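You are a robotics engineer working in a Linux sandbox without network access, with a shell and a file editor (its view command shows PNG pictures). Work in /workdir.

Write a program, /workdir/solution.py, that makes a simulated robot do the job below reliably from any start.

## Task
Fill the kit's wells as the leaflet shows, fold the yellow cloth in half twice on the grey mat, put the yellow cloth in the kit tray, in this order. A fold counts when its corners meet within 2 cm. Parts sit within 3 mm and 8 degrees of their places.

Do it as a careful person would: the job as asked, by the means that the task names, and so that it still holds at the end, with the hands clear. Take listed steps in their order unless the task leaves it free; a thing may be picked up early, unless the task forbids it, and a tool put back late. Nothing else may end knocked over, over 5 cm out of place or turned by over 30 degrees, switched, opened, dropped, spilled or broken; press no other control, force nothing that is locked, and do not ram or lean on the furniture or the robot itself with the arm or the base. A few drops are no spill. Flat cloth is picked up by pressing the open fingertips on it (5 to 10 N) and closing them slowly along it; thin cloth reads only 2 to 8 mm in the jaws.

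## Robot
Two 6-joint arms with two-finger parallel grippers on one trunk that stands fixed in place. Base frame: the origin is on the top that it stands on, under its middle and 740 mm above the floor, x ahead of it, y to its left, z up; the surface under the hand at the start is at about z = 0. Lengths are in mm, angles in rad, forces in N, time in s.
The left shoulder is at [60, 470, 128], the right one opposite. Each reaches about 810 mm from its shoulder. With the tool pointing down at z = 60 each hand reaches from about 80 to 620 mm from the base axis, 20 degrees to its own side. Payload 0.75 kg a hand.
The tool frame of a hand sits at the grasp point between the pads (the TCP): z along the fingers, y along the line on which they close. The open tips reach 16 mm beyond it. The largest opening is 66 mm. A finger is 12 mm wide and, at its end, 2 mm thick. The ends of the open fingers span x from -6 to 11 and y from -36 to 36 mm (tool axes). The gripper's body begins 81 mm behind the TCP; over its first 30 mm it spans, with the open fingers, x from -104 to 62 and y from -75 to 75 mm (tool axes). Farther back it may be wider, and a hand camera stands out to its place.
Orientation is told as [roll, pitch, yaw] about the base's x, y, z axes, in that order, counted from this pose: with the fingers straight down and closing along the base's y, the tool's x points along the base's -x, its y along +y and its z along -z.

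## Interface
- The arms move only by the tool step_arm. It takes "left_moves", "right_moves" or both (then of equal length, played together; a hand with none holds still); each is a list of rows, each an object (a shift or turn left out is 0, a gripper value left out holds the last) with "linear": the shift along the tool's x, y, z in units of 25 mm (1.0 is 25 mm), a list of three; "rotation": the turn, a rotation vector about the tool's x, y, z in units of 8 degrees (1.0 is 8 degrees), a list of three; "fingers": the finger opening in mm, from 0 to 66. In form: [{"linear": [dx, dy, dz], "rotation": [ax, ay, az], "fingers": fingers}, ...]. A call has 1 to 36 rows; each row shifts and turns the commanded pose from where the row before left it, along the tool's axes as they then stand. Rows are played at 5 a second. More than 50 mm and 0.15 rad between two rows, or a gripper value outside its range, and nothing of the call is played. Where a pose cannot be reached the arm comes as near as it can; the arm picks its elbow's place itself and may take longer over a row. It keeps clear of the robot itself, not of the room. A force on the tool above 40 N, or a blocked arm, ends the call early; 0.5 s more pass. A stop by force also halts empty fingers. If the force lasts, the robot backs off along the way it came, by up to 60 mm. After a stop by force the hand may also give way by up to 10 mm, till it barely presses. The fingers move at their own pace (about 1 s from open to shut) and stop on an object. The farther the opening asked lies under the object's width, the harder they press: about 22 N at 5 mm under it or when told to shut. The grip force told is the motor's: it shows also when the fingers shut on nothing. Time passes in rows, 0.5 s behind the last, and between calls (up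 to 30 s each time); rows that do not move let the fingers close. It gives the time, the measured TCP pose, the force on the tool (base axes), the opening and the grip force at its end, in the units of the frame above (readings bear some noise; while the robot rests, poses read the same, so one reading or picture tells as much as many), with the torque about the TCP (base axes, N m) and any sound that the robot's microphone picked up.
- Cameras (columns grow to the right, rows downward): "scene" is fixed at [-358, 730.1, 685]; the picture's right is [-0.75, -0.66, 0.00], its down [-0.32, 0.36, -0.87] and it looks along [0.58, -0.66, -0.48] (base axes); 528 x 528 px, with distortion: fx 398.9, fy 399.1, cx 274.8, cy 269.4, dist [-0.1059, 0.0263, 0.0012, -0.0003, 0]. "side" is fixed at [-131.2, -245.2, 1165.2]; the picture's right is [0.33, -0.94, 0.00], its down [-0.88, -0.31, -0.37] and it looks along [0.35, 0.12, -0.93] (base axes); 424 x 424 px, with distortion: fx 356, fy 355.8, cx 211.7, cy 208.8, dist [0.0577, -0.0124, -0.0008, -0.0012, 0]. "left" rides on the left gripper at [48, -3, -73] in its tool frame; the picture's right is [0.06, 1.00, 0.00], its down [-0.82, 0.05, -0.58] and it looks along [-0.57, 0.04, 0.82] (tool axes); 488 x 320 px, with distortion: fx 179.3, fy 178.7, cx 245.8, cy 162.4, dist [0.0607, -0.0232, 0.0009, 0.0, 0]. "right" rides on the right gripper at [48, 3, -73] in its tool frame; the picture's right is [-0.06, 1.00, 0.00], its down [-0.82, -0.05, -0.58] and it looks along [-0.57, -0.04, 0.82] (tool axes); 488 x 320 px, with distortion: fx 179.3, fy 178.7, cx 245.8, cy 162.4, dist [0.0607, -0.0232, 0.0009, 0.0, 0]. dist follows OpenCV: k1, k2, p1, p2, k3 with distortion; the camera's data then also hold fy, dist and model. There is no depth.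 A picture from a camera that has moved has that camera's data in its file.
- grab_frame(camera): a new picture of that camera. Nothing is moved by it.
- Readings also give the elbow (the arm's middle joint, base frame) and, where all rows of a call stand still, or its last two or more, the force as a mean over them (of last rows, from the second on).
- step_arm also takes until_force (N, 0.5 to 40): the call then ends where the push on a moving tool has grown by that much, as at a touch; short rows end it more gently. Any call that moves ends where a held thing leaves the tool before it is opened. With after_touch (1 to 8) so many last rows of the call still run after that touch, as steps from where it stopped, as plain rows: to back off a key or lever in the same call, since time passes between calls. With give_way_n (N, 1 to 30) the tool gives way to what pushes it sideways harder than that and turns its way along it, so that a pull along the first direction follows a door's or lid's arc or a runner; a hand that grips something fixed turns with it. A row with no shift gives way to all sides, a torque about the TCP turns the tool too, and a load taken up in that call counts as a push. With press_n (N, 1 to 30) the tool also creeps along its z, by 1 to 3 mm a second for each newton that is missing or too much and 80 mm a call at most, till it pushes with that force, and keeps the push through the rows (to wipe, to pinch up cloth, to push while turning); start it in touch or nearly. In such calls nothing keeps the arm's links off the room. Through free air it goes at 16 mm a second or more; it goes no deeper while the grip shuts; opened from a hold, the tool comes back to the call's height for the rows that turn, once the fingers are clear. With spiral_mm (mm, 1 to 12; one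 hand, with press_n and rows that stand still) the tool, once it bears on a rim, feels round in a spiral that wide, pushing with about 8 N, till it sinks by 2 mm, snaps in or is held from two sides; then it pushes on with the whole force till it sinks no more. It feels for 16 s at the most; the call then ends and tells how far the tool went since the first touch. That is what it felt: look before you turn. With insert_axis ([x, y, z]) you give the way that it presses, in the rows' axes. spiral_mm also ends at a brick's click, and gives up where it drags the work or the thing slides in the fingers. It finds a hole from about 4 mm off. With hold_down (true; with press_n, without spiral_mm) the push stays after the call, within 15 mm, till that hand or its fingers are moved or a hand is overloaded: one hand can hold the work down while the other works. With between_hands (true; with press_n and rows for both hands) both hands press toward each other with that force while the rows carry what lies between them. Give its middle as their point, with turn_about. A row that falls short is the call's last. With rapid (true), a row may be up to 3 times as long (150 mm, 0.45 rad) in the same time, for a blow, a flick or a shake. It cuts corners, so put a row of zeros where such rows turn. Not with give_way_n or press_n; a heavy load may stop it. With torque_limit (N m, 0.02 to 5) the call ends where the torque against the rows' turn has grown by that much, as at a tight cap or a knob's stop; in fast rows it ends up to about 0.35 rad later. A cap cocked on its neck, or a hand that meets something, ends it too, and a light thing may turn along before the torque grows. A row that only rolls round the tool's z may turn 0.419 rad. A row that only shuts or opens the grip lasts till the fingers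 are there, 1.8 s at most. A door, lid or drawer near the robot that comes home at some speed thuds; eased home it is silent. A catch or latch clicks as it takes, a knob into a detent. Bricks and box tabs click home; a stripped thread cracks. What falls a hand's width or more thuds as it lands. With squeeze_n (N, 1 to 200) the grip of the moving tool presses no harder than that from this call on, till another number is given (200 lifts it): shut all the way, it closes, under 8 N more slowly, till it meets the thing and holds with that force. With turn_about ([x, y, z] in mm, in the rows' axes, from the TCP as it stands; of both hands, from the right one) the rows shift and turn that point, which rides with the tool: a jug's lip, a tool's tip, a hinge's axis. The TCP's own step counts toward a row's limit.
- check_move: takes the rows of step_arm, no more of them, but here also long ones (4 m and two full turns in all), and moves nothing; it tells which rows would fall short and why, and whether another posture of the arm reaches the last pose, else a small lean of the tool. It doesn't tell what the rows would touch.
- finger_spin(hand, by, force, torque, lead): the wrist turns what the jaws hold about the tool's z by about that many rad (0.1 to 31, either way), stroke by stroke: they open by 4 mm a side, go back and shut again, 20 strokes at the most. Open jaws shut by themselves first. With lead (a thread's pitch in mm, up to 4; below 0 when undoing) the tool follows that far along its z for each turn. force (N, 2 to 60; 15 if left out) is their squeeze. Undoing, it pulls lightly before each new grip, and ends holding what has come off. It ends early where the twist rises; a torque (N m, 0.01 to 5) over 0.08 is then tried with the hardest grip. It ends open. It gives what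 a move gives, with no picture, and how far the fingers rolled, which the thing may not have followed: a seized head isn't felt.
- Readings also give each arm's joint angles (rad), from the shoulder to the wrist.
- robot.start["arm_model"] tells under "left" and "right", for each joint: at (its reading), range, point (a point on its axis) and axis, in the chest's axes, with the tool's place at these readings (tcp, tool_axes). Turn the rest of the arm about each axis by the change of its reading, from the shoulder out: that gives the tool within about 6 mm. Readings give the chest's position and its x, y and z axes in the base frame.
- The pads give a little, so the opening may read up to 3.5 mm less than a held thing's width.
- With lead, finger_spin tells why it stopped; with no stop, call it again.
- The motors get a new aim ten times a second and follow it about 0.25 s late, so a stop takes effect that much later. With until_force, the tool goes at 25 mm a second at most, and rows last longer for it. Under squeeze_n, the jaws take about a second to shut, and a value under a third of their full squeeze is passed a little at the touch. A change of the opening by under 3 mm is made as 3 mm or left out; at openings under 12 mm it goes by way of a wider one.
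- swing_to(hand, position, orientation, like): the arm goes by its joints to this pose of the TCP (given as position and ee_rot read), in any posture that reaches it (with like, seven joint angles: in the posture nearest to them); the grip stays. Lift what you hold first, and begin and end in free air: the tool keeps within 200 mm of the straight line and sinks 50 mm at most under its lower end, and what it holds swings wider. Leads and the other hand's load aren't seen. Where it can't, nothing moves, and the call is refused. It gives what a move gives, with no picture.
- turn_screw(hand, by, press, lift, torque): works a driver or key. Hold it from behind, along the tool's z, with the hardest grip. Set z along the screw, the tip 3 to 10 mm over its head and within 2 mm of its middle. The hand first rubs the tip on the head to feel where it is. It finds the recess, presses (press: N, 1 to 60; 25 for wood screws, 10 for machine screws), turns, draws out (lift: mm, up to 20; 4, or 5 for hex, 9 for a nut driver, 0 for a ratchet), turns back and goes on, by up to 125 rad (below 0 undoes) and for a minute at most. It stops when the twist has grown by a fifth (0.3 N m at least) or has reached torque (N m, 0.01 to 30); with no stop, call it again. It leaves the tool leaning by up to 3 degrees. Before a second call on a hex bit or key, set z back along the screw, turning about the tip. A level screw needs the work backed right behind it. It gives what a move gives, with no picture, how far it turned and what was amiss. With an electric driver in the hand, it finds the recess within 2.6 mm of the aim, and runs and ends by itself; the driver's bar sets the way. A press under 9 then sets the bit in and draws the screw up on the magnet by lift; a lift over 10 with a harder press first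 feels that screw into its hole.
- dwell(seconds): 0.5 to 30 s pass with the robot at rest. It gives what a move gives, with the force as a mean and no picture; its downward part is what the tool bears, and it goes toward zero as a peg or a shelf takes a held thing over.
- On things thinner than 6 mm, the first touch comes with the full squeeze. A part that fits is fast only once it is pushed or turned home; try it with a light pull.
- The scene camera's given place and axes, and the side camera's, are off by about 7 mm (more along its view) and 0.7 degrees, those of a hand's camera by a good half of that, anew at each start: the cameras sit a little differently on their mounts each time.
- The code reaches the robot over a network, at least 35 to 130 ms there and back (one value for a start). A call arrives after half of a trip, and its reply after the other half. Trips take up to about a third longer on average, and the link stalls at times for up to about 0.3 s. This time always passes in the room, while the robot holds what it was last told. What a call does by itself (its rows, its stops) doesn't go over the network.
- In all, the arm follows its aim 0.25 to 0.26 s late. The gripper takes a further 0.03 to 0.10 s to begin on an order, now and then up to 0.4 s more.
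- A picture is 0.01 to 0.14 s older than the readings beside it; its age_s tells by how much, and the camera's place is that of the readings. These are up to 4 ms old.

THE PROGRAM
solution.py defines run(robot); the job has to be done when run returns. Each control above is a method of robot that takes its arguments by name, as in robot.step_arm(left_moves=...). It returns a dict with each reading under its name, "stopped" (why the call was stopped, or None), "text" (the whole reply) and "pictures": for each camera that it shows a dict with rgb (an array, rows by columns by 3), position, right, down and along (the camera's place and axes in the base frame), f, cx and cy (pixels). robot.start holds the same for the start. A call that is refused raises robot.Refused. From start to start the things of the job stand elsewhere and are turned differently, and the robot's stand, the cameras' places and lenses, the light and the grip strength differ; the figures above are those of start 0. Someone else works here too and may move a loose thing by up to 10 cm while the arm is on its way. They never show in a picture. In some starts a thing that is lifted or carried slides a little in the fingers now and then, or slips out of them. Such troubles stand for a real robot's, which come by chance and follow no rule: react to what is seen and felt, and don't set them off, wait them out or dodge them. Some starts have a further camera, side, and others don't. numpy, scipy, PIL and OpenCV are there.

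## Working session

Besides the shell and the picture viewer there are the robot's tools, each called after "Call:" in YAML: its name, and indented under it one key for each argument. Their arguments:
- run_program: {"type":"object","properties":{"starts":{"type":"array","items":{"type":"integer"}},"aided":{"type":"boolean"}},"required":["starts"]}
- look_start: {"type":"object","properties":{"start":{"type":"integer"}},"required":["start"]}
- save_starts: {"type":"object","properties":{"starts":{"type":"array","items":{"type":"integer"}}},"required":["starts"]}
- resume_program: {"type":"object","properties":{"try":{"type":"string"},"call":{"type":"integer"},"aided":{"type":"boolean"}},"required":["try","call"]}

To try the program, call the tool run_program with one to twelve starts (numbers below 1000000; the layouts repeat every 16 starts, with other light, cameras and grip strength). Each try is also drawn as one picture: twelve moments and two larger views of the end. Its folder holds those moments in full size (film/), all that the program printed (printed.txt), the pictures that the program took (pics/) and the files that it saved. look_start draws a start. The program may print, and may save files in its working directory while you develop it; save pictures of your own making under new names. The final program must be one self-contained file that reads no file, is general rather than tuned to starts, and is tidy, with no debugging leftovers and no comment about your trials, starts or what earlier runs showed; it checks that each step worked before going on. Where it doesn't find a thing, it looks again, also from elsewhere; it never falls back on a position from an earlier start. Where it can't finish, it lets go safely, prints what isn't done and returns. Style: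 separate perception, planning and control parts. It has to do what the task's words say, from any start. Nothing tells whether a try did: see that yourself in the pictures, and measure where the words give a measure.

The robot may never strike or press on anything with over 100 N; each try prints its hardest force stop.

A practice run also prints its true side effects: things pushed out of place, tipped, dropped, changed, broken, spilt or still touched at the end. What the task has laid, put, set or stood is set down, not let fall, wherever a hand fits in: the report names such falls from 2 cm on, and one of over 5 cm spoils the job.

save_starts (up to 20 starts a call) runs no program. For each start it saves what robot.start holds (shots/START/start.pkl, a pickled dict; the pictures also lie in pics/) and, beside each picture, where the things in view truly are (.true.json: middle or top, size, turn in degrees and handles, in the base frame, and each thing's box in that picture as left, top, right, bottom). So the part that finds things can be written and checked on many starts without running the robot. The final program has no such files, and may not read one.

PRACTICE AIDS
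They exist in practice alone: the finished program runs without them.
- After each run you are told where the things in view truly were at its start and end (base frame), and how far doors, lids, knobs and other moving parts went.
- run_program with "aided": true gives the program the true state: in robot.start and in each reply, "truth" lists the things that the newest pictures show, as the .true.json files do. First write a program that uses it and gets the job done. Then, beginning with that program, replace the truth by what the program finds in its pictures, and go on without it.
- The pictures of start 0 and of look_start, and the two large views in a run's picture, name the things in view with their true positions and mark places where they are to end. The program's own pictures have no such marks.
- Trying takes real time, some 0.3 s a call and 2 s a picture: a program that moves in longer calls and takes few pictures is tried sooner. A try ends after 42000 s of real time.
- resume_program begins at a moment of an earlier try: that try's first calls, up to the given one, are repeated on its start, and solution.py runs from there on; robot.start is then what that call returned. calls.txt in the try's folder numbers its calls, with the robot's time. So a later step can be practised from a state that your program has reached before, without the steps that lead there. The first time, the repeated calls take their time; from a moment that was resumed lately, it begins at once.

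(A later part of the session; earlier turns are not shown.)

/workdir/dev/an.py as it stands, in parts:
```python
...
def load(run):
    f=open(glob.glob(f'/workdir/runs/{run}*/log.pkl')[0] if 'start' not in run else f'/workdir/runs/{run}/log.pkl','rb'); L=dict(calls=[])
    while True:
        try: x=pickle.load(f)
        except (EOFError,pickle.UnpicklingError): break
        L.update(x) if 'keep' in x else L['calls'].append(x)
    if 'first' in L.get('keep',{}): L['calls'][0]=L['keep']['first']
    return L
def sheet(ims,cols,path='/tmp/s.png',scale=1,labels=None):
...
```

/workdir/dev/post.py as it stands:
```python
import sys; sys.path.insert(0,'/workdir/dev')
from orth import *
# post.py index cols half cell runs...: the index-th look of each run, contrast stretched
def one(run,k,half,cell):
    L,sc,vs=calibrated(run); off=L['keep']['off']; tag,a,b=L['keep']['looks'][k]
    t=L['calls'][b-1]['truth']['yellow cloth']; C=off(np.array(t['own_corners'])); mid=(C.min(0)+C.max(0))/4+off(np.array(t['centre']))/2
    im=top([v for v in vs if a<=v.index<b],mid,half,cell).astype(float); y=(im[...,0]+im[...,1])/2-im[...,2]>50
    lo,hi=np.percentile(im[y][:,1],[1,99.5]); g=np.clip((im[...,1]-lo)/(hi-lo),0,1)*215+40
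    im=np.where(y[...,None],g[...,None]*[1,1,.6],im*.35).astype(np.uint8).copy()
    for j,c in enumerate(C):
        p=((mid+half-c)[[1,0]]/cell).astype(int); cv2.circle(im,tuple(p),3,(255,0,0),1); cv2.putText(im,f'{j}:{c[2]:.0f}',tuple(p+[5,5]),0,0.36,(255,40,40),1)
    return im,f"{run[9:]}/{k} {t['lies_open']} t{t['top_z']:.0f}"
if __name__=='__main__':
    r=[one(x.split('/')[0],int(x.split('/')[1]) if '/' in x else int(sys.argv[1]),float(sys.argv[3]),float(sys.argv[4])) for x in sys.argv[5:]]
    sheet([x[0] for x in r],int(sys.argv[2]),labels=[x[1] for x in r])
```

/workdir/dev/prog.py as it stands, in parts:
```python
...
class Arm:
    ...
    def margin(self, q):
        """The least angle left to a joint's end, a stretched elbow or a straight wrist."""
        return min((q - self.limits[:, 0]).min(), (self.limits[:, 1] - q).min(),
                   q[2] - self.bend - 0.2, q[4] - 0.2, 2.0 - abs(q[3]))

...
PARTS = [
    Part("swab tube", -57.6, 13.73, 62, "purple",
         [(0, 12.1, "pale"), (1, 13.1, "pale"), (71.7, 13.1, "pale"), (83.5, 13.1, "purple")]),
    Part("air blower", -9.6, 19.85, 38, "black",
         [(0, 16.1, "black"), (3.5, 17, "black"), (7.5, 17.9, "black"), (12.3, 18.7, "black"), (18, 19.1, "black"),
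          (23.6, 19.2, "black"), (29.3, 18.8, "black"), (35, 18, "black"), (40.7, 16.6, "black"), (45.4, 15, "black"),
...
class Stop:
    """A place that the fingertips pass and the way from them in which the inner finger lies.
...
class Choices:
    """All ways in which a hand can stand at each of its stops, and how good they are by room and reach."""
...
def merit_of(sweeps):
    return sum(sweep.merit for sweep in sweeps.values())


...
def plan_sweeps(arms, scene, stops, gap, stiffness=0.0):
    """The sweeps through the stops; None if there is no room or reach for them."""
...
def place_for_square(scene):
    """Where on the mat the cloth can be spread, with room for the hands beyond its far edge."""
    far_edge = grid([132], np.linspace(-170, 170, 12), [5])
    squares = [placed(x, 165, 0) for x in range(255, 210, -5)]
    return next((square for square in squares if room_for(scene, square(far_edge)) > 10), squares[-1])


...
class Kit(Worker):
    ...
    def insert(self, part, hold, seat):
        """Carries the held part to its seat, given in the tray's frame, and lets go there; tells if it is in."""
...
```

```bash
cd /workdir
cat dev/orth.py | head -40; cat dev/snaps.py; ls runs/033_start84/pics | tail -12
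```

```text
import sys; sys.path.insert(0,'/workdir/dev')
from an import *
def top(views,mid,half,cell,z=4):
    ax=np.arange(half,-half,-cell); G=grid(mid[0]+ax,mid[1]+ax,[z]); acc=np.zeros((len(G),3)); W=np.zeros(len(G))
    for v in views:
        px=v.project(G); c,seen=v.lookup(v.rgb,px); d=G-v.pose.p
        w=seen*(abs(d[:,2])/norm(d)**2*400)**30; acc+=c*w[:,None]; W+=w
    return (acc/np.maximum(W,1e-60)[:,None]).reshape(len(ax),len(ax),3).astype(np.uint8).copy()
def tops(run,pat,half=175,cell=1.0):
    L,sc,vs=calibrated(run); off=L['keep']['off']
    for tag,a,b in L['keep'].get('looks',[]):
        if __import__('re').search(pat,tag):
            t=L['calls'][b-1]['truth']['yellow cloth']; C=off(np.array(t['own_corners'])); mid=off(np.array(t['centre']))
            im=top([v for v in vs if a<=v.index<b],mid,half,cell)
            for k,c in enumerate(C):
                p=((mid+half-c)[[1,0]]/cell).astype(int); cv2.circle(im,tuple(p),3,(255,0,0),1); cv2.putText(im,f'{k}:{c[2]:.0f}',tuple(p+[5,5]),0,0.36,(200,0,0),1)
            yield im,f"{run[9:]} {tag} {b} {t['lies_open']} t{t['top_z']:.0f}"
if __name__=='__main__':
    r=[x for run in sys.argv[5:] for x in tops(run,sys.argv[1],float(sys.argv[3]),float(sys.argv[4]))]
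    sheet([x[0] for x in r],int(sys.argv[2]),labels=[x[1] for x in r])
import sys; sys.path.insert(0,'/workdir/dev')
from an import *
# usage: snaps.py pattern cols RUN...
ims=[];lab=[]
for run in sys.argv[3:]:
    L=load(run)
    for tag,a,b in sorted(L['keep'].get('snaps',[])+L['keep'].get('looks',[]),key=lambda t:t[1]):
        if __import__('re').search(sys.argv[1],tag):
            for c in L['calls'][a:b]:
                if c['name']=='grab_frame' and c['kw']['camera'] in('left','right'):
                    ims.append(np.asarray(c['reply']['pictures'][c['kw']['camera']]['rgb'])[:260,50:440]); lab.append(f"{run[9:]} {tag} {c['kw']['camera'][0]}")
sheet(ims,int(sys.argv[2]),labels=lab)
262_scene.json
262_scene.png
264_scene.json
264_scene.png
268_right.json
268_right.png
270_right.json
270_right.png
272_right.json
272_right.png
274_right.json
274_right.png
```

```bash
cd /workdir; cat > /tmp/v.py <<'E'
import sys; sys.path.insert(0,'/workdir/dev')
from an import *
ims=[];lab=[]
for s in (74,84,80,79):
    L=load(f'033_start{s}')
    tag,a,b=L['keep']['looks'][-1]
    for c in L['calls'][a:b]:
        if c['name']=='grab_frame':
            im=np.asarray(c['reply']['pictures'][c['kw']['camera']]['rgb']); y=(im[...,0].astype(int)+im[...,1])/2-im[...,2]>60
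            n,l,st,ce=cv2.connectedComponentsWithStats(y.astype(np.uint8)); k=1+st[1:,4].argmax(); cx,cy=ce[k].astype(int)
            p=np.pad(im,((80,80),(80,80),(0,0)))[cy+10:cy+150,cx+10:cx+150]
            ims.append(cv2.resize(p,None,fx=2,fy=2,interpolation=cv2.INTER_CUBIC)); lab.append(str(s))
sheet(ims,4,labels=lab)
E
python3 /tmp/v.py
```

```text
(no output)
```

View /tmp/s.png

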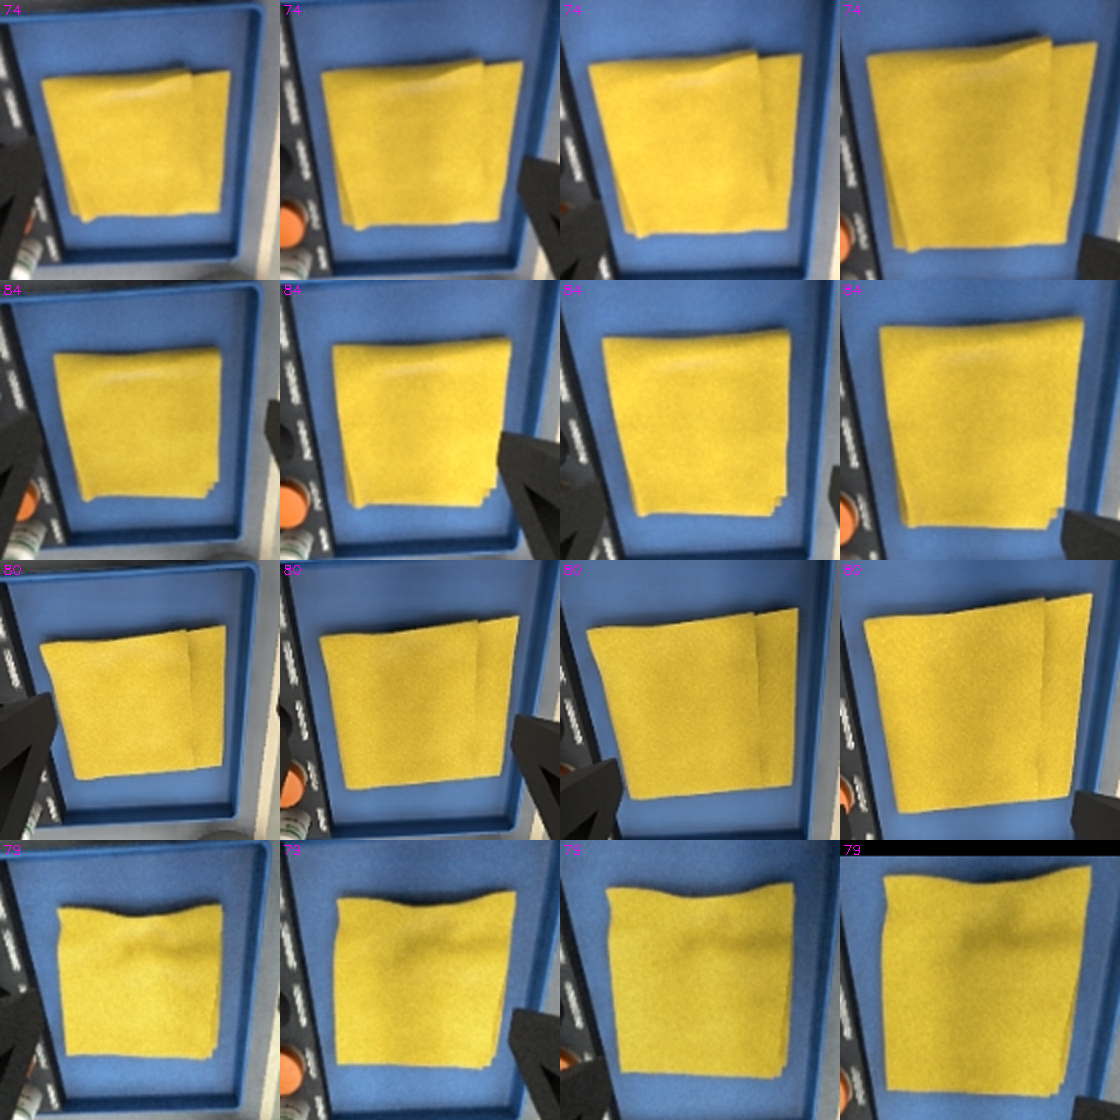

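```bash
cd /workdir; python3 dev/post.py 2 4 220 1.6 033_start74/1 033_start74/2 033_start76/1 033_start76/2 033_start77/1 033_start77/2 033_start81/1 033_start81/2 033_start82/1 033_start82/2 033_start83/1 033_start83/2 033_start75/1 033_start75/2 033_start79/1 033_start79/2
```

```text
(no output)
```

View /tmp/s.png

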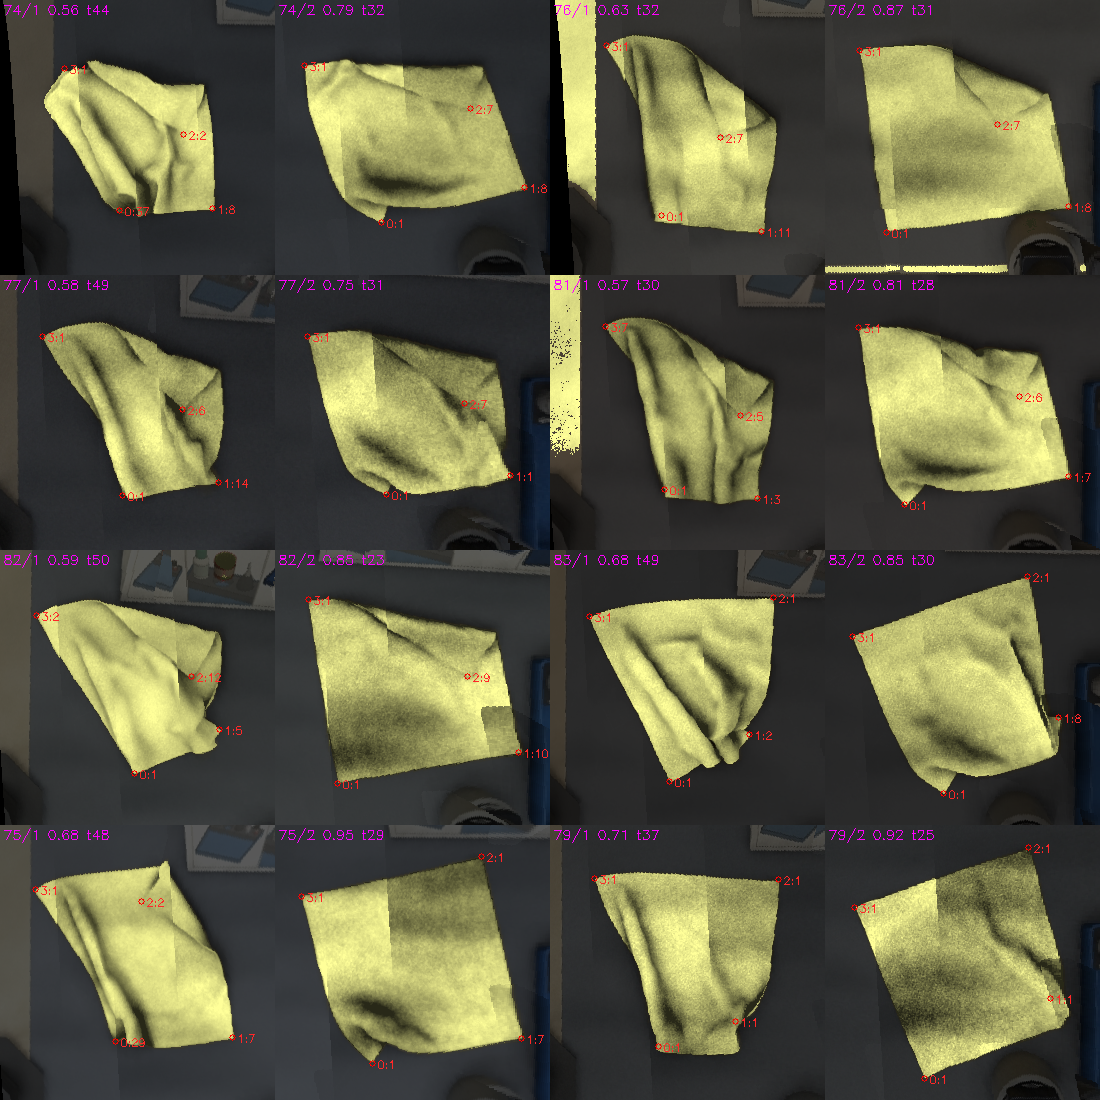

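```bash
cd /workdir; python3 dev/post.py 2 4 220 1.6 033_start76/3 033_start76/4 033_start76/5 033_start74/3 033_start77/3 033_start77/4 033_start77/5 033_start74/4 033_start81/3 033_start81/4 033_start81/5 033_start81/6 033_start82/3 033_start82/4 033_start82/5 033_start82/6; grep -h -A1 "SPREAD -1" runs/033_start{76,77,81,82}/log.txt | cut -c1-200;  grep -h  "LOOK open" runs/033_start{76,82}/log.txt | cut -c1-200
```

```text
[166 245s] SPREAD -1 True -47 ('left', 'right') [(array([311.6, 290.8]), 'c3@4 m0.84'), (array([ 75.6, 123.9]), 'c0@3 m0.92')]
[170 258s] bare 2248 0
--
[180 263s] SPREAD -1 True -40 ('left', 'right') [(array([128.3, 235.4]), 'c0@3 m0.94'), (array([231.1, -34. ]), 'c1@21 m0.42')]
[184 274s] bare 1770 0
--
[173 243s] SPREAD -1 True -38 ('left', 'right') [(array([122.1, 232.9]), 'c0@3 m0.95'), (array([215.6, -46.8]), 'c1@1 m0.91')]
[177 253s] bare 2048 0
--
[180 254s] SPREAD -1 True -36 ('left', 'right') [(array([112.3, 234.9]), 'c0@4 m0.91'), (array([200.8, -43.5]), 'c1@1 m0.79')]
[184 264s] bare 1990 0
[134 191s] LOOK open 4 [[124, 290, 1], [98, 129, 11], [249, 196, 7], [395, 378, 1]] [157, 163, 165, 234, 286, 388] 0.63 32.0 | seen 60 [341, 111, 303, 192] 31 72 MB 280
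[150 217s] LOOK open 4 [[24, 241, 1], [65, -51, 8], [195, 62, 7], [315, 285, 1]] [173, 248, 252, 294, 295, 419] 0.87 31.0 | seen 85 [194, 315, 315, 298] 4 36 MB 280
[166 245s] LOOK open 4 [[73, 126, 1], [246, -85, 32], [322, 41, 10], [312, 295, 1]] [149, 254, 264, 275, 292, 387] 0.88 32.0 | seen 84 [203, 308, 310, 295] 1 18 MB 280
[191 300s] LOOK open 4 [[133, 10, 1], [372, 5, 9], [386, 298, 1], [128, 297, 1]] [239, 258, 287, 293, 381, 383] 0.81 35.0 | seen 77 [231, 294, 241, 288] 3 13 MB 280
[215 346s] LOOK open 4 [[127, 5, 1], [414, 36, 1], [344, 314, 2], [111, 303, 1]] [233, 287, 289, 298, 377, 405] 0.9 26.0 | seen 86 [261, 293, 262, 295] 1 27 MB 280
[231 367s] LOOK open 4 [[68, 4, 1], [356, 23, 4], [343, 317, 1], [52, 301, 1]] [289, 291, 294, 297, 413, 416] 1.0 9.0 | seen 95 [293, 293, 294, 291] 1 5 MB 280
[139 184s] LOOK open 4 [[135, 221, 1], [206, 84, 5], [290, 130, 12], [389, 376, 2]] [97, 154, 180, 266, 297, 345] 0.59 50.0 | seen 56 [249, 192, 318, 147] 13 77 MB 280
[155 207s] LOOK open 4 [[55, 213, 1], [105, -77, 10], [226, 4, 9], [349, 260, 1]] [146, 270, 283, 294, 297, 416] 0.85 23.0 | seen 81 [194, 308, 305, 298] 3 8 MB 280
[180 254s] LOOK open 4 [[110, 238, 2], [202, -43, 9], [329, 38, 8], [391, 318, 2]] [151, 287, 292, 296, 297, 408] 0.82 21.0 | seen 79 [193, 305, 294, 296] 2 6 MB 280
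[205 300s] LOOK open 4 [[165, 306, 9], [114, 32, 1], [371, 12, 1], [373, 309, 1]] [208, 257, 279, 297, 359, 379] 0.77 29.0 | seen 74 [235, 290, 215, 298] 7 22 MB 280
[232 344s] LOOK open 4 [[160, 306, 1], [179, 10, 1], [380, 35, 1], [339, 317, 1]] [179, 203, 285, 297, 346, 349] 0.81 25.0 | seen 76 [233, 292, 234, 297] 1 3 MB 280
[248 366s] LOOK open 4 [[105, 300, 1], [121, 8, 1], [351, 29, 3], [333, 319, 1]] [229, 230, 291, 293, 367, 376] 0.9 10.0 | seen 85 [265, 290, 265, 293] 1 7 MB 280
```

View /tmp/s.png

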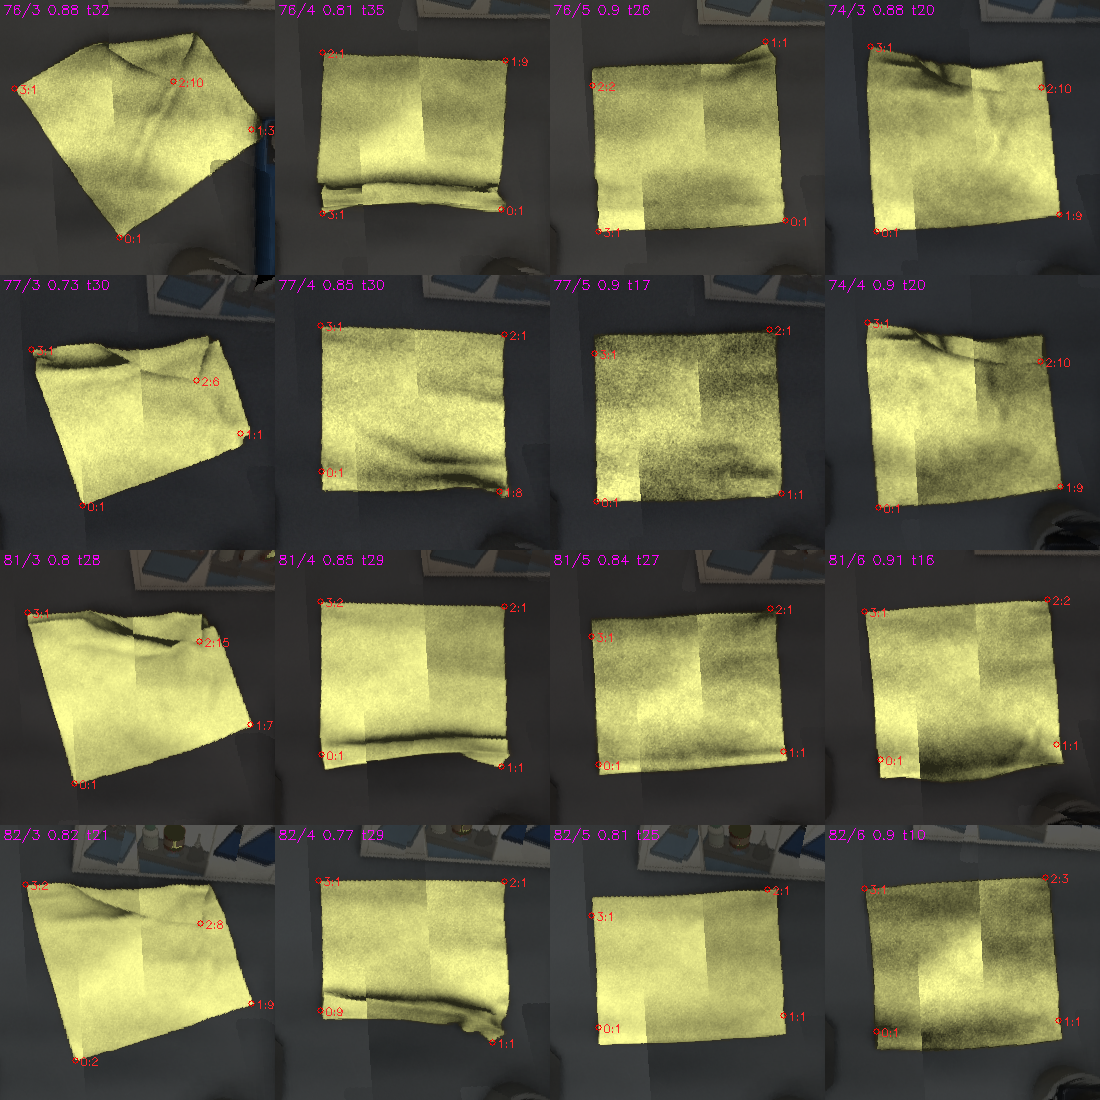

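```bash
cd /workdir; grep -h "SPREAD" runs/033_*/log.txt | cut -c1-200; cat dev/dry.py; cat dev/pulls.py; cat dev/mock.py | head -70
```

```text
[146 200s] SPREAD 1 True -39 ('right', 'left') [(array([306.7,  12. ]), 'c2@70 m0.45'), (array([307.2, 293.4]), 'c3@3 m0.78')]
[166 245s] SPREAD -1 True -47 ('left', 'right') [(array([311.6, 290.8]), 'c3@4 m0.84'), (array([ 75.6, 123.9]), 'c0@3 m0.92')]
[191 300s] SPREAD 1 True -39 ('right', 'left') [(array([371.8,   3.9]), 'c1@1 m0.82'), (array([384.2, 294.4]), 'c2@4 m0.83')]
[155 204s] SPREAD 1 True -39 ('right', 'left') [(array([288.1, -51.1]), 'c2@82 m0.38'), (array([327.2, 244.5]), 'c3@3 m0.78')]
[180 263s] SPREAD -1 True -40 ('left', 'right') [(array([128.3, 235.4]), 'c0@3 m0.94'), (array([231.1, -34. ]), 'c1@21 m0.42')]
[204 312s] SPREAD 1 True -40 ('right', 'left') [(array([369. ,   3.8]), 'c2@4 m0.81'), (array([384.7, 294.6]), 'c3@2 m0.87')]
[149 196s] SPREAD 1 True -39 ('right', 'left') [(array([300.2, -23.6]), 'c2@74 m0.37'), (array([340.7, 260.5]), 'c3@4 m0.80')]
[173 243s] SPREAD -1 True -38 ('left', 'right') [(array([122.1, 232.9]), 'c0@3 m0.95'), (array([215.6, -46.8]), 'c1@1 m0.91')]
[197 288s] SPREAD 1 True -39 ('right', 'left') [(array([380.4,  12.1]), 'c2@3 m0.80'), (array([388.7, 302.4]), 'c3@2 m0.95')]
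[270 395s] SPREAD 1 True -37 ('right', 'left') [(array([368.2,   0.9]), 'c2@2 m0.74'), (array([339.2, 290.4]), 'c3@3 m0.89')]
[155 207s] SPREAD 1 True -40 ('right', 'left') [(array([297.3, -39.3]), 'c2@83 m0.57'), (array([346.9, 257.7]), 'c3@3 m0.82')]
[180 254s] SPREAD -1 True -36 ('left', 'right') [(array([112.3, 234.9]), 'c0@4 m0.91'), (array([200.8, -43.5]), 'c1@1 m0.79')]
[205 300s] SPREAD 1 True -55 ('right', 'left') [(array([368.8,  14.5]), 'c2@3 m0.89'), (array([371.7, 306.5]), 'c3@3 m0.92')]
[156 206s] SPREAD 1 True -39 ('right', 'left') [(array([391.3, -19.9]), 'c2@2 m0.77'), (array([297.2, 257.4]), 'c3@3 m0.89')]
import sys; sys.path.insert(0,'/workdir/dev')
from mock import *
import time
np.set_printoptions(precision=1,suppress=True,linewidth=200)
P.LOG=lambda *a: a[0] in ('touch','pinched','landed','slid') or print('   ',*[str(x).replace('array','') for x in a])
S=pickle.load(open('/workdir/dev/scenes.pkl','rb'))
for k in map(int,sys.argv[1:]):
    arms,sc=S[k]; sc.parts={p:sc.tray*p.well for p in PARTS}; m=Mock(pickle.load(open(f'/workdir/shots/{k}/start.pkl','rb'))); d=Driver(m); t=time.time()
    for n,h in d.hands.items(): h.arm=d.arms[n]=arms[n]
    d.move(PARKS); c=Cloth(d,sc,[d.look('left')]); nxt=[]
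    def look(spot,spread,name='left'):
        c.grips.park(OTHER[name])
        for pose in cloth_lookouts(c.arms[name],spot,spread): d.swing(sc,name,pose,66)
        c.outline=nxt.pop(0)
    c.look=look; sq=c.square
    c.outline=outline_of(sq*Pose([-75,-70,0]),70,70); nxt+=[outline_of(sq*Pose([0,50,0]),140,110),outline_of(sq*Pose([-15,0,0]),125,148),outline_of(sq*Pose([-15,0,0]),130,148),outline_of(sq*Pose([-25,-20,0])*placed(0,0,.3),148,148)]
    sw=c.flatten(); print(k,'flat',m.t)
    def laid_of(sw):
        end,way=(np.mean([s.poses[i](TIP) for s in sw.values()],0) for i in (-1,-2)); return placed(*end[:2],bearing(end-way))
    laid=laid_of(sw); nxt.append(outline_of(laid*Pose(-54*X),74,148)); print(c.lay(sw,'f1',.7,.8,0,6)); c.look_behind(sw)
    sw=plan_second_fold(c.arms,sc,c.outline); laid=laid_of(sw); nxt.append(outline_of(laid*Pose(-50*X),74,74)); print(c.lay(sw,'f2',.7,.8,0,6)); c.look_behind(sw)
    sw=plan_stow(c.arms,sc,c.outline); nxt.append(c.outline); print(c.lay(sw,'st',.7,1.5,1,5)); c.look_behind(sw); print(m.t,time.time()-t)
"""offline: the pull that would be chosen on logged looks"""
import sys; sys.path.insert(0,'/workdir/dev')
from orth import *
import time
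def look_of(spec):
    run,k=spec.split('/'); L,sc,vs=calibrated(run); off=L['keep']['off']; tag,a,b=L['keep']['looks'][int(k)]
    t=L['calls'][b-1]['truth']['yellow cloth']; C=off(np.array(t['own_corners']))
    return L['keep']['arms'],sc,Outline([v for v in vs if a<=v.index<b],sc,C.mean(0),400,2),C,t
def cached(spec,f='/tmp/looks.pkl',D={}):
    import os
    if not D and os.path.exists(f): D.update(pickle.load(open(f,'rb')))
    if spec not in D:
        x=look_of(spec); o=x[2]; o.unseen=None; o.mask=np.packbits(o.mask,1); D[spec]=x; pickle.dump(D,open(f,'wb'))
    x=copy.deepcopy(D[spec]); x[2].mask=np.unpackbits(x[2].mask,1); return x
def px(p): return tuple(np.int32([(480-p[1])/2.5,(470-p[0])/2.5]))
if __name__=='__main__':
    ims=[];lab=[]
    for spec in sys.argv[1:]:
        arms,sc,o,C,t=cached(spec); sq=place_for_square(sc); im=np.zeros((200,240,3),np.uint8); P.WHICH=lambda c:''; got=[]; P.LOG=lambda *a: got.append(a)
        cv2.fillPoly(im,[np.int32([px(p) for p in o.points])],(110,100,30)); cv2.circle(im,px([0,0]),20,(90,90,90),-1)
        for pose,h in ((sc.leaflet,LEAFLET_HALF),(sc.tray,TRAY_RIM),(sc.mat,MAT_HALF)): cv2.polylines(im,[np.int32([px(p) for p in pose(np.array([[1,1,0],[1,-1,0],[-1,-1,0],[-1,1,0]])*h)])],True,(70,70,120))
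        for j,c in enumerate(C): cv2.putText(im,str(j),px(c),0,.35,(255,60,60))
        for c in o.outer_corners(): cv2.circle(im,px(c.tip),2+int(4*c.merit),(0,255,0),1)
        t0=time.time(); kind,sw=next(plan_pulls(arms,sc,o,sq,np.full(3,1e3)) if not hasattr(P,'CHOSEN') else opening_moves(arms,sc,o,sq,[],P.CHOSEN),(None,None))
        for n,s in (sw or {}).items(): cv2.arrowedLine(im,px(s.poses[0](TIP)),px(s.poses[-1](TIP)),(255,255,255) if n=='left' else (0,200,255),1)
        ims.append(im); lab.append(f'{spec[9:]} {t["lies_open"]} {time.time()-t0:.1f}s')
    sheet(ims,6,labels=lab)
"""kinematic stand-in for the robot, to find exceptions without a sim"""
import sys,pickle,copy; sys.path.insert(0,'/workdir/dev')
import numpy as np
import prog as P
from prog import *
class Mock:
    class Refused(Exception): pass
    def __init__(s,start):
        s.start=start; s.t=0; s.pose={}; s.gap={}; s.mount={}
        for n in ('left','right'):
            r,p,y=start[n+'_ee_rot']; s.pose[n]=tool_pose(start[n+'_position'],y,p,r); s.gap[n]=66.; s.mount[n]=s.pose[n].inverse()*View(start['pictures'][n]).read_pose
    def reply(s):
        d=dict(time=s.t,stopped=None,text='')
        for n,p in s.pose.items():
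            d.update({n+'_position':p.p.tolist(),n+'_ee_rot':Rotation.from_matrix(p.R@POINTING_DOWN).as_euler('xyz').tolist(),n+'_finger_gap':max(s.gap[n],5.),n+'_wrist_force':[0,0,0]})
        return d
    def step_arm(s,**kw):
        for n in s.pose:
            rows=kw.get(n+'_moves',[]); assert len(rows)<=36
            for row in rows:
                l,a=np.array(row.get('linear',[0,0,0.]))*25,np.array(row.get('rotation',[0,0,0.]))*8*DEG; assert norm(l)<=50 and norm(a)<=.15
                s.pose[n]=s.pose[n]*Pose(l,rotation(a)); s.gap[n]=row.get('fingers',s.gap[n])
        s.t+=.5+.2*max(len(kw.get(n+'_moves',[])) for n in s.pose); return s.reply()
    def swing_to(s,hand,position,orientation): s.pose[hand]=tool_pose(position,*orientation[::-1]); return s.reply()
    def dwell(s,seconds): return s.reply()
    def grab_frame(s,camera):
        pic=dict(s.start['pictures'][camera])
        if camera in s.pose:
            c=s.pose[camera]*s.mount[camera]; pic.update(position=c.p.tolist(),right=c.R[:,0].tolist(),down=c.R[:,1].tolist(),along=c.R[:,2].tolist())
        return dict(s.reply(),pictures={camera:pic})
def outline_of(pose,hx,hy):
    o=Outline.__new__(Outline); o.origin=at_height(pose.p,1.5)-[400,400,0]; tips=pose([[-hx,-hy,0],[hx,-hy,0],[hx,hy,0],[-hx,hy,0]])
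    o.mask=cv2.fillPoly(np.zeros((800,800),np.uint8),[np.int32(np.rint((tips-o.origin)[:,:2]))],1); c=cv2.findContours(o.mask,cv2.RETR_EXTERNAL,cv2.CHAIN_APPROX_NONE)[0][0]
    o.area=cv2.contourArea(c); o.centre=pose.p; o.points=o.origin*[1,1,0]+o.evened(c[::-1,0]); o.sure=np.ones(len(o.points),bool); o.has_moved=lambda v: False
    return o
```

```bash
cd /workdir; cat > /tmp/shk.py <<'E'
import sys; sys.path.insert(0,'/workdir/dev')
from mock import *
import time
np.set_printoptions(precision=0,suppress=True,linewidth=200)
P.LOG=lambda *a: None
S=pickle.load(open('/workdir/dev/scenes.pkl','rb'))
for k in range(16):
    arms,sc=S[k]; sc.parts={p:sc.tray*p.well for p in PARTS}; sq=place_for_square(sc); out=[]
    for endx,dy in ((-140,-10),(-130,-10),(-130,-25),(-120,-10)):
        path=[(125,300),(118,238),(75,222),(-25,110),(endx+40,26),(endx,6)]
        stops={n:[Stop(np.array([110,y0,0.]),X)]+[Stop(sq([x,s*130+dy,z]),X) for x,z in path] for n,s,y0 in (('right',-1,0),('left',1,260))}
        sw=plan_sweeps(arms,sc,stops,40)
        out.append(sw and (round(merit_of(sw)),[np.round(s.poses[-1].R[:2,2]*100).astype(int).tolist() for s in sw.values()]))
    print(k,sq.p[0],'foot',round(sc.leaflet.p[0]-96.5),round(sc.leaflet.p[1]+210),out)
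E
python3 /tmp/shk.py
```

```text
0 255.0 foot 429 144 [None, None, None, None]
1 255.0 foot 430 136 [None, None, None, None]
2 250.0 foot 400 240 [None, None, None, None]
3 255.0 foot 432 110 [None, None, None, None]
4 255.0 foot 408 75 [None, None, None, None]
5 255.0 foot 430 80 [None, None, None, None]
6 255.0 foot 428 141 [None, None, None, None]
7 255.0 foot 436 120 [None, None, None, None]
8 230.0 foot 378 140 [None, None, None, None]
9 255.0 foot 410 114 [None, None, None, None]
10 255.0 foot 440 124 [None, None, None, None]
11 255.0 foot 430 138 [None, None, None, None]Traceback (most recent call last):
  File "/tmp/shk.py", line 8, in <module>
    arms,sc=S[k]; sc.parts={p:sc.tray*p.well for p in PARTS}; sq=place_for_square(sc); out=[]
            ~^^^
KeyError: 12
```

```bash
cd /workdir; cat > /tmp/shk.py <<'E'
import sys; sys.path.insert(0,'/workdir/dev')
from mock import *
np.set_printoptions(precision=0,suppress=True,linewidth=200)
P.LOG=lambda *a: None
S=pickle.load(open('/workdir/dev/scenes.pkl','rb'))
arms,sc=S[0]; sc.parts={p:sc.tray*p.well for p in PARTS}
for n,ys in (('right',(-10,10,25,40,60,80)),('left',(240,260,275,290,305,320))):
    for x in (70,90,100,110,120,130,145):
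        out=[]
        for y in ys:
            best=None
            for side in (1,-1):
                c=Choices(arms[n],sc,[Stop(np.array([250,y,0.]),X),Stop(np.array([x,y,6.]),X)],40,side); st=c.stages[1]
                if best is None or st[3][0]>best[0]: best=(round(st[3][0]),np.round(st[0][0].R[:2,2]*100).astype(int).tolist())
            out.append(f'{y}:{best}')
        print(n,x,' '.join(out))
E
python3 /tmp/shk.py; sed -n 1,225p src/50_paths.py
```

```text
right 70 -10:(-1016, [0, 0]) 10:(-1016, [0, 0]) 25:(-1016, [0, 0]) 40:(-16, [-62, 0]) 60:(-5, [-62, 0]) 80:(-6, [-62, 0])
right 90 -10:(-8, [-62, 0]) 10:(-8, [-62, 0]) 25:(-5, [-62, 0]) 40:(-5, [-62, 0]) 60:(-5, [-62, 0]) 80:(-4, [-31, 0])
right 100 -10:(-5, [-62, 0]) 10:(-5, [-62, 0]) 25:(-5, [-62, 0]) 40:(-5, [-62, 0]) 60:(-5, [-62, 0]) 80:(-2, [-31, 0])
right 110 -10:(-5, [-62, 0]) 10:(-5, [-62, 0]) 25:(-5, [-62, 0]) 40:(-5, [-31, -23]) 60:(-5, [-62, 0]) 80:(-2, [-31, 0])
right 120 -10:(-5, [-62, 0]) 10:(-5, [-62, 0]) 25:(-5, [-62, 0]) 40:(-4, [-31, -23]) 60:(-2, [-31, 0]) 80:(-2, [0, 0])
right 130 -10:(-2, [-31, 0]) 10:(-2, [-31, 0]) 25:(-3, [-31, -23]) 40:(-2, [-31, 0]) 60:(-2, [-31, 0]) 80:(0, [0, 0])
right 145 -10:(-2, [-31, 0]) 10:(-2, [-31, 0]) 25:(-2, [-31, 0]) 40:(-2, [-31, 0]) 60:(-1, [0, -12]) 80:(0, [0, 0])
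left 70 240:(0, [0, 0]) 260:(0, [0, 0]) 275:(0, [0, 0]) 290:(0, [0, 0]) 305:(0, [0, 0]) 320:(-1, [0, 12])
left 90 240:(0, [0, 0]) 260:(0, [0, 0]) 275:(0, [0, 0]) 290:(0, [0, 0]) 305:(0, [0, 0]) 320:(-1, [0, 12])
left 100 240:(0, [0, 0]) 260:(0, [0, 0]) 275:(0, [0, 0]) 290:(0, [0, 0]) 305:(0, [0, 0]) 320:(-1, [0, 12])
left 110 240:(0, [0, 0]) 260:(0, [0, 0]) 275:(0, [0, 0]) 290:(0, [0, 0]) 305:(0, [0, 0]) 320:(-1, [0, 12])
left 120 240:(0, [0, 0]) 260:(0, [0, 0]) 275:(0, [0, 0]) 290:(0, [0, 0]) 305:(0, [0, 0]) 320:(-1, [0, 12])
left 130 240:(0, [0, 0]) 260:(0, [0, 0]) 275:(0, [0, 0]) 290:(0, [0, 0]) 305:(0, [0, 0]) 320:(-1, [0, 12])
left 145 240:(0, [0, 0]) 260:(0, [0, 0]) 275:(0, [0, 0]) 290:(0, [0, 0]) 305:(0, [0, 0]) 320:(-1, [0, 12])


# ======================================================================================
# Planning: paths
# ======================================================================================

def between(arm, start, end):
    """A function that gives the poses on the straight way from start (0) to end (1), and the turn on it.

    The tool spins about its own axis the way round that the wrist allows.
    """
    swing = np.cross(start.R[:, 2], end.R[:, 2])
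    swing = unit(swing) * np.arctan2(norm(swing), start.R[:, 2] @ end.R[:, 2])
    spin = rotation_vector((rotation(swing) @ start.R).T @ end.R)[2]
    first, last = arm.joints(start), arm.joints(end)
    allowed = (last[5] - first[5]) - (last[0] - first[0])
    spin += 2 * np.pi * np.round((allowed - spin) / (2 * np.pi))

    def pose(share):
        return Pose(start.p + share * (end.p - start.p), rotation(share * swing) @ start.R @ rotation(share * spin * Z))
    return pose, np.hypot(norm(swing), spin)


def nearest_on_path(poses, point):
    """The pose on the lines through these poses that lies nearest to a point."""
    options = []
    for start, end in zip(poses, poses[1:]):
        line = end.p - start.p
        share = np.clip((point - start.p) @ line / max(line @ line, 1e-9), 0, 1)
        options.append(Pose(start.p + share * line, start.R @ rotation(share * rotation_vector(start.R.T @ end.R))))
    return min(options, key=lambda pose: norm(pose.p - point))


def joint_paths(arms, routes, speed):
    """Joint angles for each row of routes that are passed together, leg by leg, easing in and out."""
    count = max(len(route) for route in routes.values())
    routes = {name: route + route[-1:] * (count - len(route)) for name, route in routes.items()}
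    legs, rows = [], []
    for index in range(count - 1):
        ways = {name: between(arms[name], *route[index:index + 2]) for name, route in routes.items()}
        length = max(norm(route[index + 1].p - route[index].p) for route in routes.values())
        legs.append({name: way[0] for name, way in ways.items()})
        rows.append(max(length / min(speed / 5, 42), max(way[1] for way in ways.values()) / 0.12, 1e-6))
    ends = np.r_[0, np.cumsum(rows)]
    pace = np.ones(int(np.ceil(ends[-1])) + (ends[-1] > 1))
    pace[[0, -1]] = 0.5
    paths = {name: [] for name in routes}
    for time in np.cumsum(pace) / pace.sum() * ends[-1]:
        index = min(np.searchsorted(ends, time) - 1, count - 2)
        for name, path in paths.items():
            path.append(arms[name].joints(legs[index][name]((time - ends[index]) / rows[index])))
    return paths


# ======================================================================================
# Planning: keeping clear of things
# ======================================================================================

# The robot's own mast and arm feet: x, y, radius and height.
ROBOT_FOOTPRINTS = [(0, 0, 51, 42), (0, 0, 45, 120), (-18, 0, 38, 600), (60, 470, 108, 18), (60, -470, 108, 18),
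                    (60, 470, 80, 200), (60, -470, 80, 200)]


def round_things(scene, points, margin, without):
    """Upright cylinders, as x, y, radius and height, that make up the robot and the parts within a margin of the points."""
    discs = list(ROBOT_FOOTPRINTS)
    for part, pose in scene.parts.items():
        if part not in without:
            lean = norm(pose.R[:2, 2])
            for z in np.linspace(part.height, 0, 9):
                radius = max(part.radius_at(z - 8 * (z > 8)), 5)
                discs.append((*pose(z * Z)[:2], radius, pose(z * Z)[2] + lean * radius))
    discs = np.array(discs, float)
    outside = np.maximum(points.min(0)[:2] - discs[:, :2], discs[:, :2] - points.max(0)[:2]).max(1)
    return discs[(outside < discs[:, 2] + margin) & (points[:, 2].min() < discs[:, 3] + margin)]


def needed_lift(scene, points, margin, without=()):
    """How far each set of points has to rise to keep a margin from all on the table."""
    flat = points.reshape(-1, 3)
    top = np.full(len(flat), -float(margin))
    if scene.tray not in without:
        on_tray = (abs(scene.tray.inverse()(flat)[:, :2]) < TRAY_RIM[:2] + margin).all(1)
        top[on_tray] = TRAY_RIM[2]
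    x, y, _ = abs(scene.leaflet.inverse()(flat)).T - (margin + 4)
    top = np.maximum(top, np.where((y < LEAFLET_HALF[1]) & (x < LEAFLET_HALF[0]), LEAFLET_HEIGHT * (1 - np.maximum(x, 0) / LEAFLET_HALF[0]), -margin))
    for x, y, radius, height in round_things(scene, flat, margin, without):
        near = (flat[:, 0] - x) ** 2 + (flat[:, 1] - y) ** 2 < (radius + margin) ** 2
        top[near] = np.maximum(top[near], height)
    return np.maximum(top + margin - flat[:, 2], 0).reshape(points.shape[:-1]).max(-1)


def room_for(scene, points, without=(), most=16.0):
    """The margin, from 0 to most, that each set of points keeps from all on the table; 0 too if it dips into the table."""
    flat = points.reshape(-1, 3)
    z = flat[:, 2]
    room = np.where(z < 0, 0, most)
    if scene.tray not in without:
        x, y, _ = local = scene.tray.inverse()(flat).T
        in_bay = np.min([TRAY_INSIDE[0] + x, FOAM_FRONT - x, TRAY_INSIDE[1] - abs(y)], 0) * (z > TRAY_FLOOR)
        room = np.minimum(room, np.maximum((abs(local.T) - TRAY_RIM).max(1), in_bay))
    x, y, _ = abs(scene.leaflet.inverse()(flat)).T - 4
    slope = LEAFLET_HEIGHT / LEAFLET_HALF[0]
    room = np.minimum(room, np.max([y - LEAFLET_HALF[1], z - LEAFLET_HEIGHT, (z - LEAFLET_HEIGHT + slope * x) / np.hypot(1, slope)], 0))
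    for x, y, radius, height in round_things(scene, flat, most, without):
        room = np.minimum(room, np.maximum(np.hypot(flat[:, 0] - x, flat[:, 1] - y) - radius, z - height))
    return np.maximum(room, 0).reshape(points.shape[:-1]).min(-1)


def room_beside(other, surfaces, most=16.0):
    """The same for the margin of each of an arm's surfaces from the other arm's, both as they are and as the robot takes them."""
    distances = [cKDTree(other[kind]).query(surfaces[..., kind, :, :], distance_upper_bound=most + 15)[0].min(-1) for kind in (0, 1)]
    return np.clip(np.min(distances, 0) - 14, 0, most)


def route_over(arm, scene, start, end, body, margin, without=(), via=None):
    """Poses from above start to above end, as low as the points of body, in the tool frame, can pass."""
    way, turn = between(arm, start, end)
    shares = np.linspace(0, 1, 3 + int(max(norm(end.p - start.p), 100 * turn) / 15))
    bend = np.zeros(3) if via is None else via
    poses = [way(share).shifted(np.sin(np.pi * share) * bend) for share in shares]
    lifts = needed_lift(scene, np.array([pose(body) for pose in poses]), margin, without)
    heights = np.array([pose.p[2] for pose in poses]) + lifts
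    apart = np.maximum(abs(np.arange(len(poses))[:, None] - np.arange(len(poses))) - 2, 0)
    heights = (heights - 18 * apart).max(1)
    return [Pose(at_height(pose.p, z), pose.R) for pose, z in zip(poses, heights)]


def lowest_route(arm, scene, start, end, body, margin, without=()):
    """Of the straight route and some bent ones within reach, the one that stays lowest."""
    aside = unit(np.cross(end.p - start.p, Z))
    routes = [route_over(arm, scene, start, end, body, margin, without, bend * aside) for bend in (0, 25, -25, 50, -50, 85, -85)]

    def cost(route):
        points = np.array([pose.p for pose in route])
        beyond_reach = min(arm.margin(arm.joints(pose)) for pose in route) < 0
        return 1e3 * beyond_reach + points[:, 2].max() + points[:, 2].mean() + 0.1 * norm(np.diff(points, axis=0)).sum()
    return min(routes, key=cost)


def swing_rows(arm, postures):
    """Joint angles for each row of a swing that takes the joints evenly from each posture to the next."""
    rows = []
    for start, end in zip(postures, postures[1:]):
        poses = [arm.read_pose(q) for q in np.linspace(start, end, 13)]
        steps = [first.inverse() * second for first, second in zip(poses, poses[1:])]
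        count = 12 * max(max(norm(step.p) / 42, norm(rotation_vector(step.R)) / 0.12) for step in steps)
        rows += list(np.linspace(start, end, int(count) + 2)[1:])
    return rows


def free_swing(arm, scene, start, end, body, other):
    """The rows of a swing from one posture to another, by way of higher and drawn-back poses if room needs that."""
    def retreat(q, rise, back, ahead):
        pose = arm.true_pose(q)
        return arm.within_reach(arm.joints(pose.shifted(rise * Z + ahead * X + back * unit((arm.shoulder - pose.p) * [1, 1, 0]))))

    def room(rows):
        surfaces = np.array([arm.surfaces(q, body) for q in rows])
        return np.min([room_for(scene, surfaces[:, 0]), room_beside(other, surfaces), surfaces[:, 0, :, 2].min(1) - 30], 0).min()

    enough, best = min(room([start, end]), 14) - 1, (-np.inf, None)
    for first, last in sorted(itertools.product([(0, 0, 0), (70, 0, 0), (70, 90, 0), (160, 0, 0), (160, 160, 0), (60, 40, 120)], repeat=2), key=np.sum):
        rows = swing_rows(arm, [start] + [retreat(q, *way) for q, way in ((start, first), (end, last)) if any(way)] + [end])
        best = max(best, (room(rows), rows), key=lambda option: option[0])
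        if best[0] >= enough:
            break
    if best[0] < min(enough, 3):
        raise Hindered("there is no clear way for a hand")
    return best[1]


# ======================================================================================
# Planning: grasps
# ======================================================================================

YAWS = np.arange(-180, 180, 15) * DEG


def open_gap(part):
    return min(2 * part.radius_at(part.grip_height) + 20, FULL_GAP)


def release_gap(part):
    return max(2 * part.radius_at(part.grip_height), 2 * part.radii[-1]) + 9


def merits(arm, scene, poses, gap, without):
    """How good each tool pose is, by its room and by the arm's ease there and above it; very low if impossible."""
    room = room_for(scene, np.array([pose(hand_points(gap)) for pose in poses]), without)
    joints = np.array([arm.joints(pose) for pose in poses])
    ease = np.array([min(arm.margin(q), arm.margin(arm.joints(pose.shifted(70 * Z)))) for q, pose in zip(joints, poses)])
    return room + 12 * np.minimum(ease, 0.35) - 1e3 * ((room < 2) | (ease < 0.03)), joints


def plan_transfer(arm, scene, part):
    """The best tool pose to grasp a standing part with, and the part's pose in its well that goes with it."""
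    standing, best = scene.parts[part], (-500, None, None)
    for pitch in np.array([0, -12, 12, -25, -38, -50]) * DEG:
        grasps = [tool_pose(standing(part.grip_height * Z), yaw, pitch) * Pose(-PAD) for yaw in YAWS]
        seats = [scene.tray * part.well * placed(0, 0, yaw) for yaw in YAWS]
        hold = tool_pose(part.grip_height * Z, 0, pitch) * Pose(-PAD)
        picking, from_joints = merits(arm, scene, grasps, open_gap(part), [part])
        placing, to_joints = merits(arm, scene, [seat * hold for seat in seats], release_gap(part), [part, scene.tray])
        merit = picking[:, None] + placing - 2 * abs(from_joints[:, 5:] - to_joints[:, 5]) - 10 * abs(pitch) - 0.5 * abs(to_joints[:, 5])
        pick, place = np.unravel_index(merit.argmax(), merit.shape)
        if merit[pick, place] > best[0]:
            best = merit[pick, place], grasps[pick], seats[place]
    if best[1] is None:
        raise Unfinished(f"the hand can't get at the {part.name}")
    return best[1:]


# Spots from which views take in all the table that the right hand works on.
SEARCH_SPOTS = np.array([(380, -380, 0), (320, -60, 0), (150, -220, 0), (260, 120, 0), (330, -540, 0), (520, -330, 0)], float)


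def lookouts(arm, spot):
    """Two tool poses from which the hand's camera sees a spot of the table from different sides."""
    outward, chosen = bearing(spot - arm.shoulder), []
    for turn in (-35 * DEG, 35 * DEG):
        options = [tool_pose(at_height(spot - back * heading(outward + turn * share), 215), outward + turn * share, pitch * DEG)
                   for back, pitch, share in ((30, 5, 1), (90, -10, 1), (160, -25, 0.6), (260, -35, 0.3))]
        chosen += [pose for pose in options if arm.margin(arm.joints(pose)) > 0.08 and norm((pose.p - arm.shoulder)[:2]) > 200][:1]
    return chosen
```

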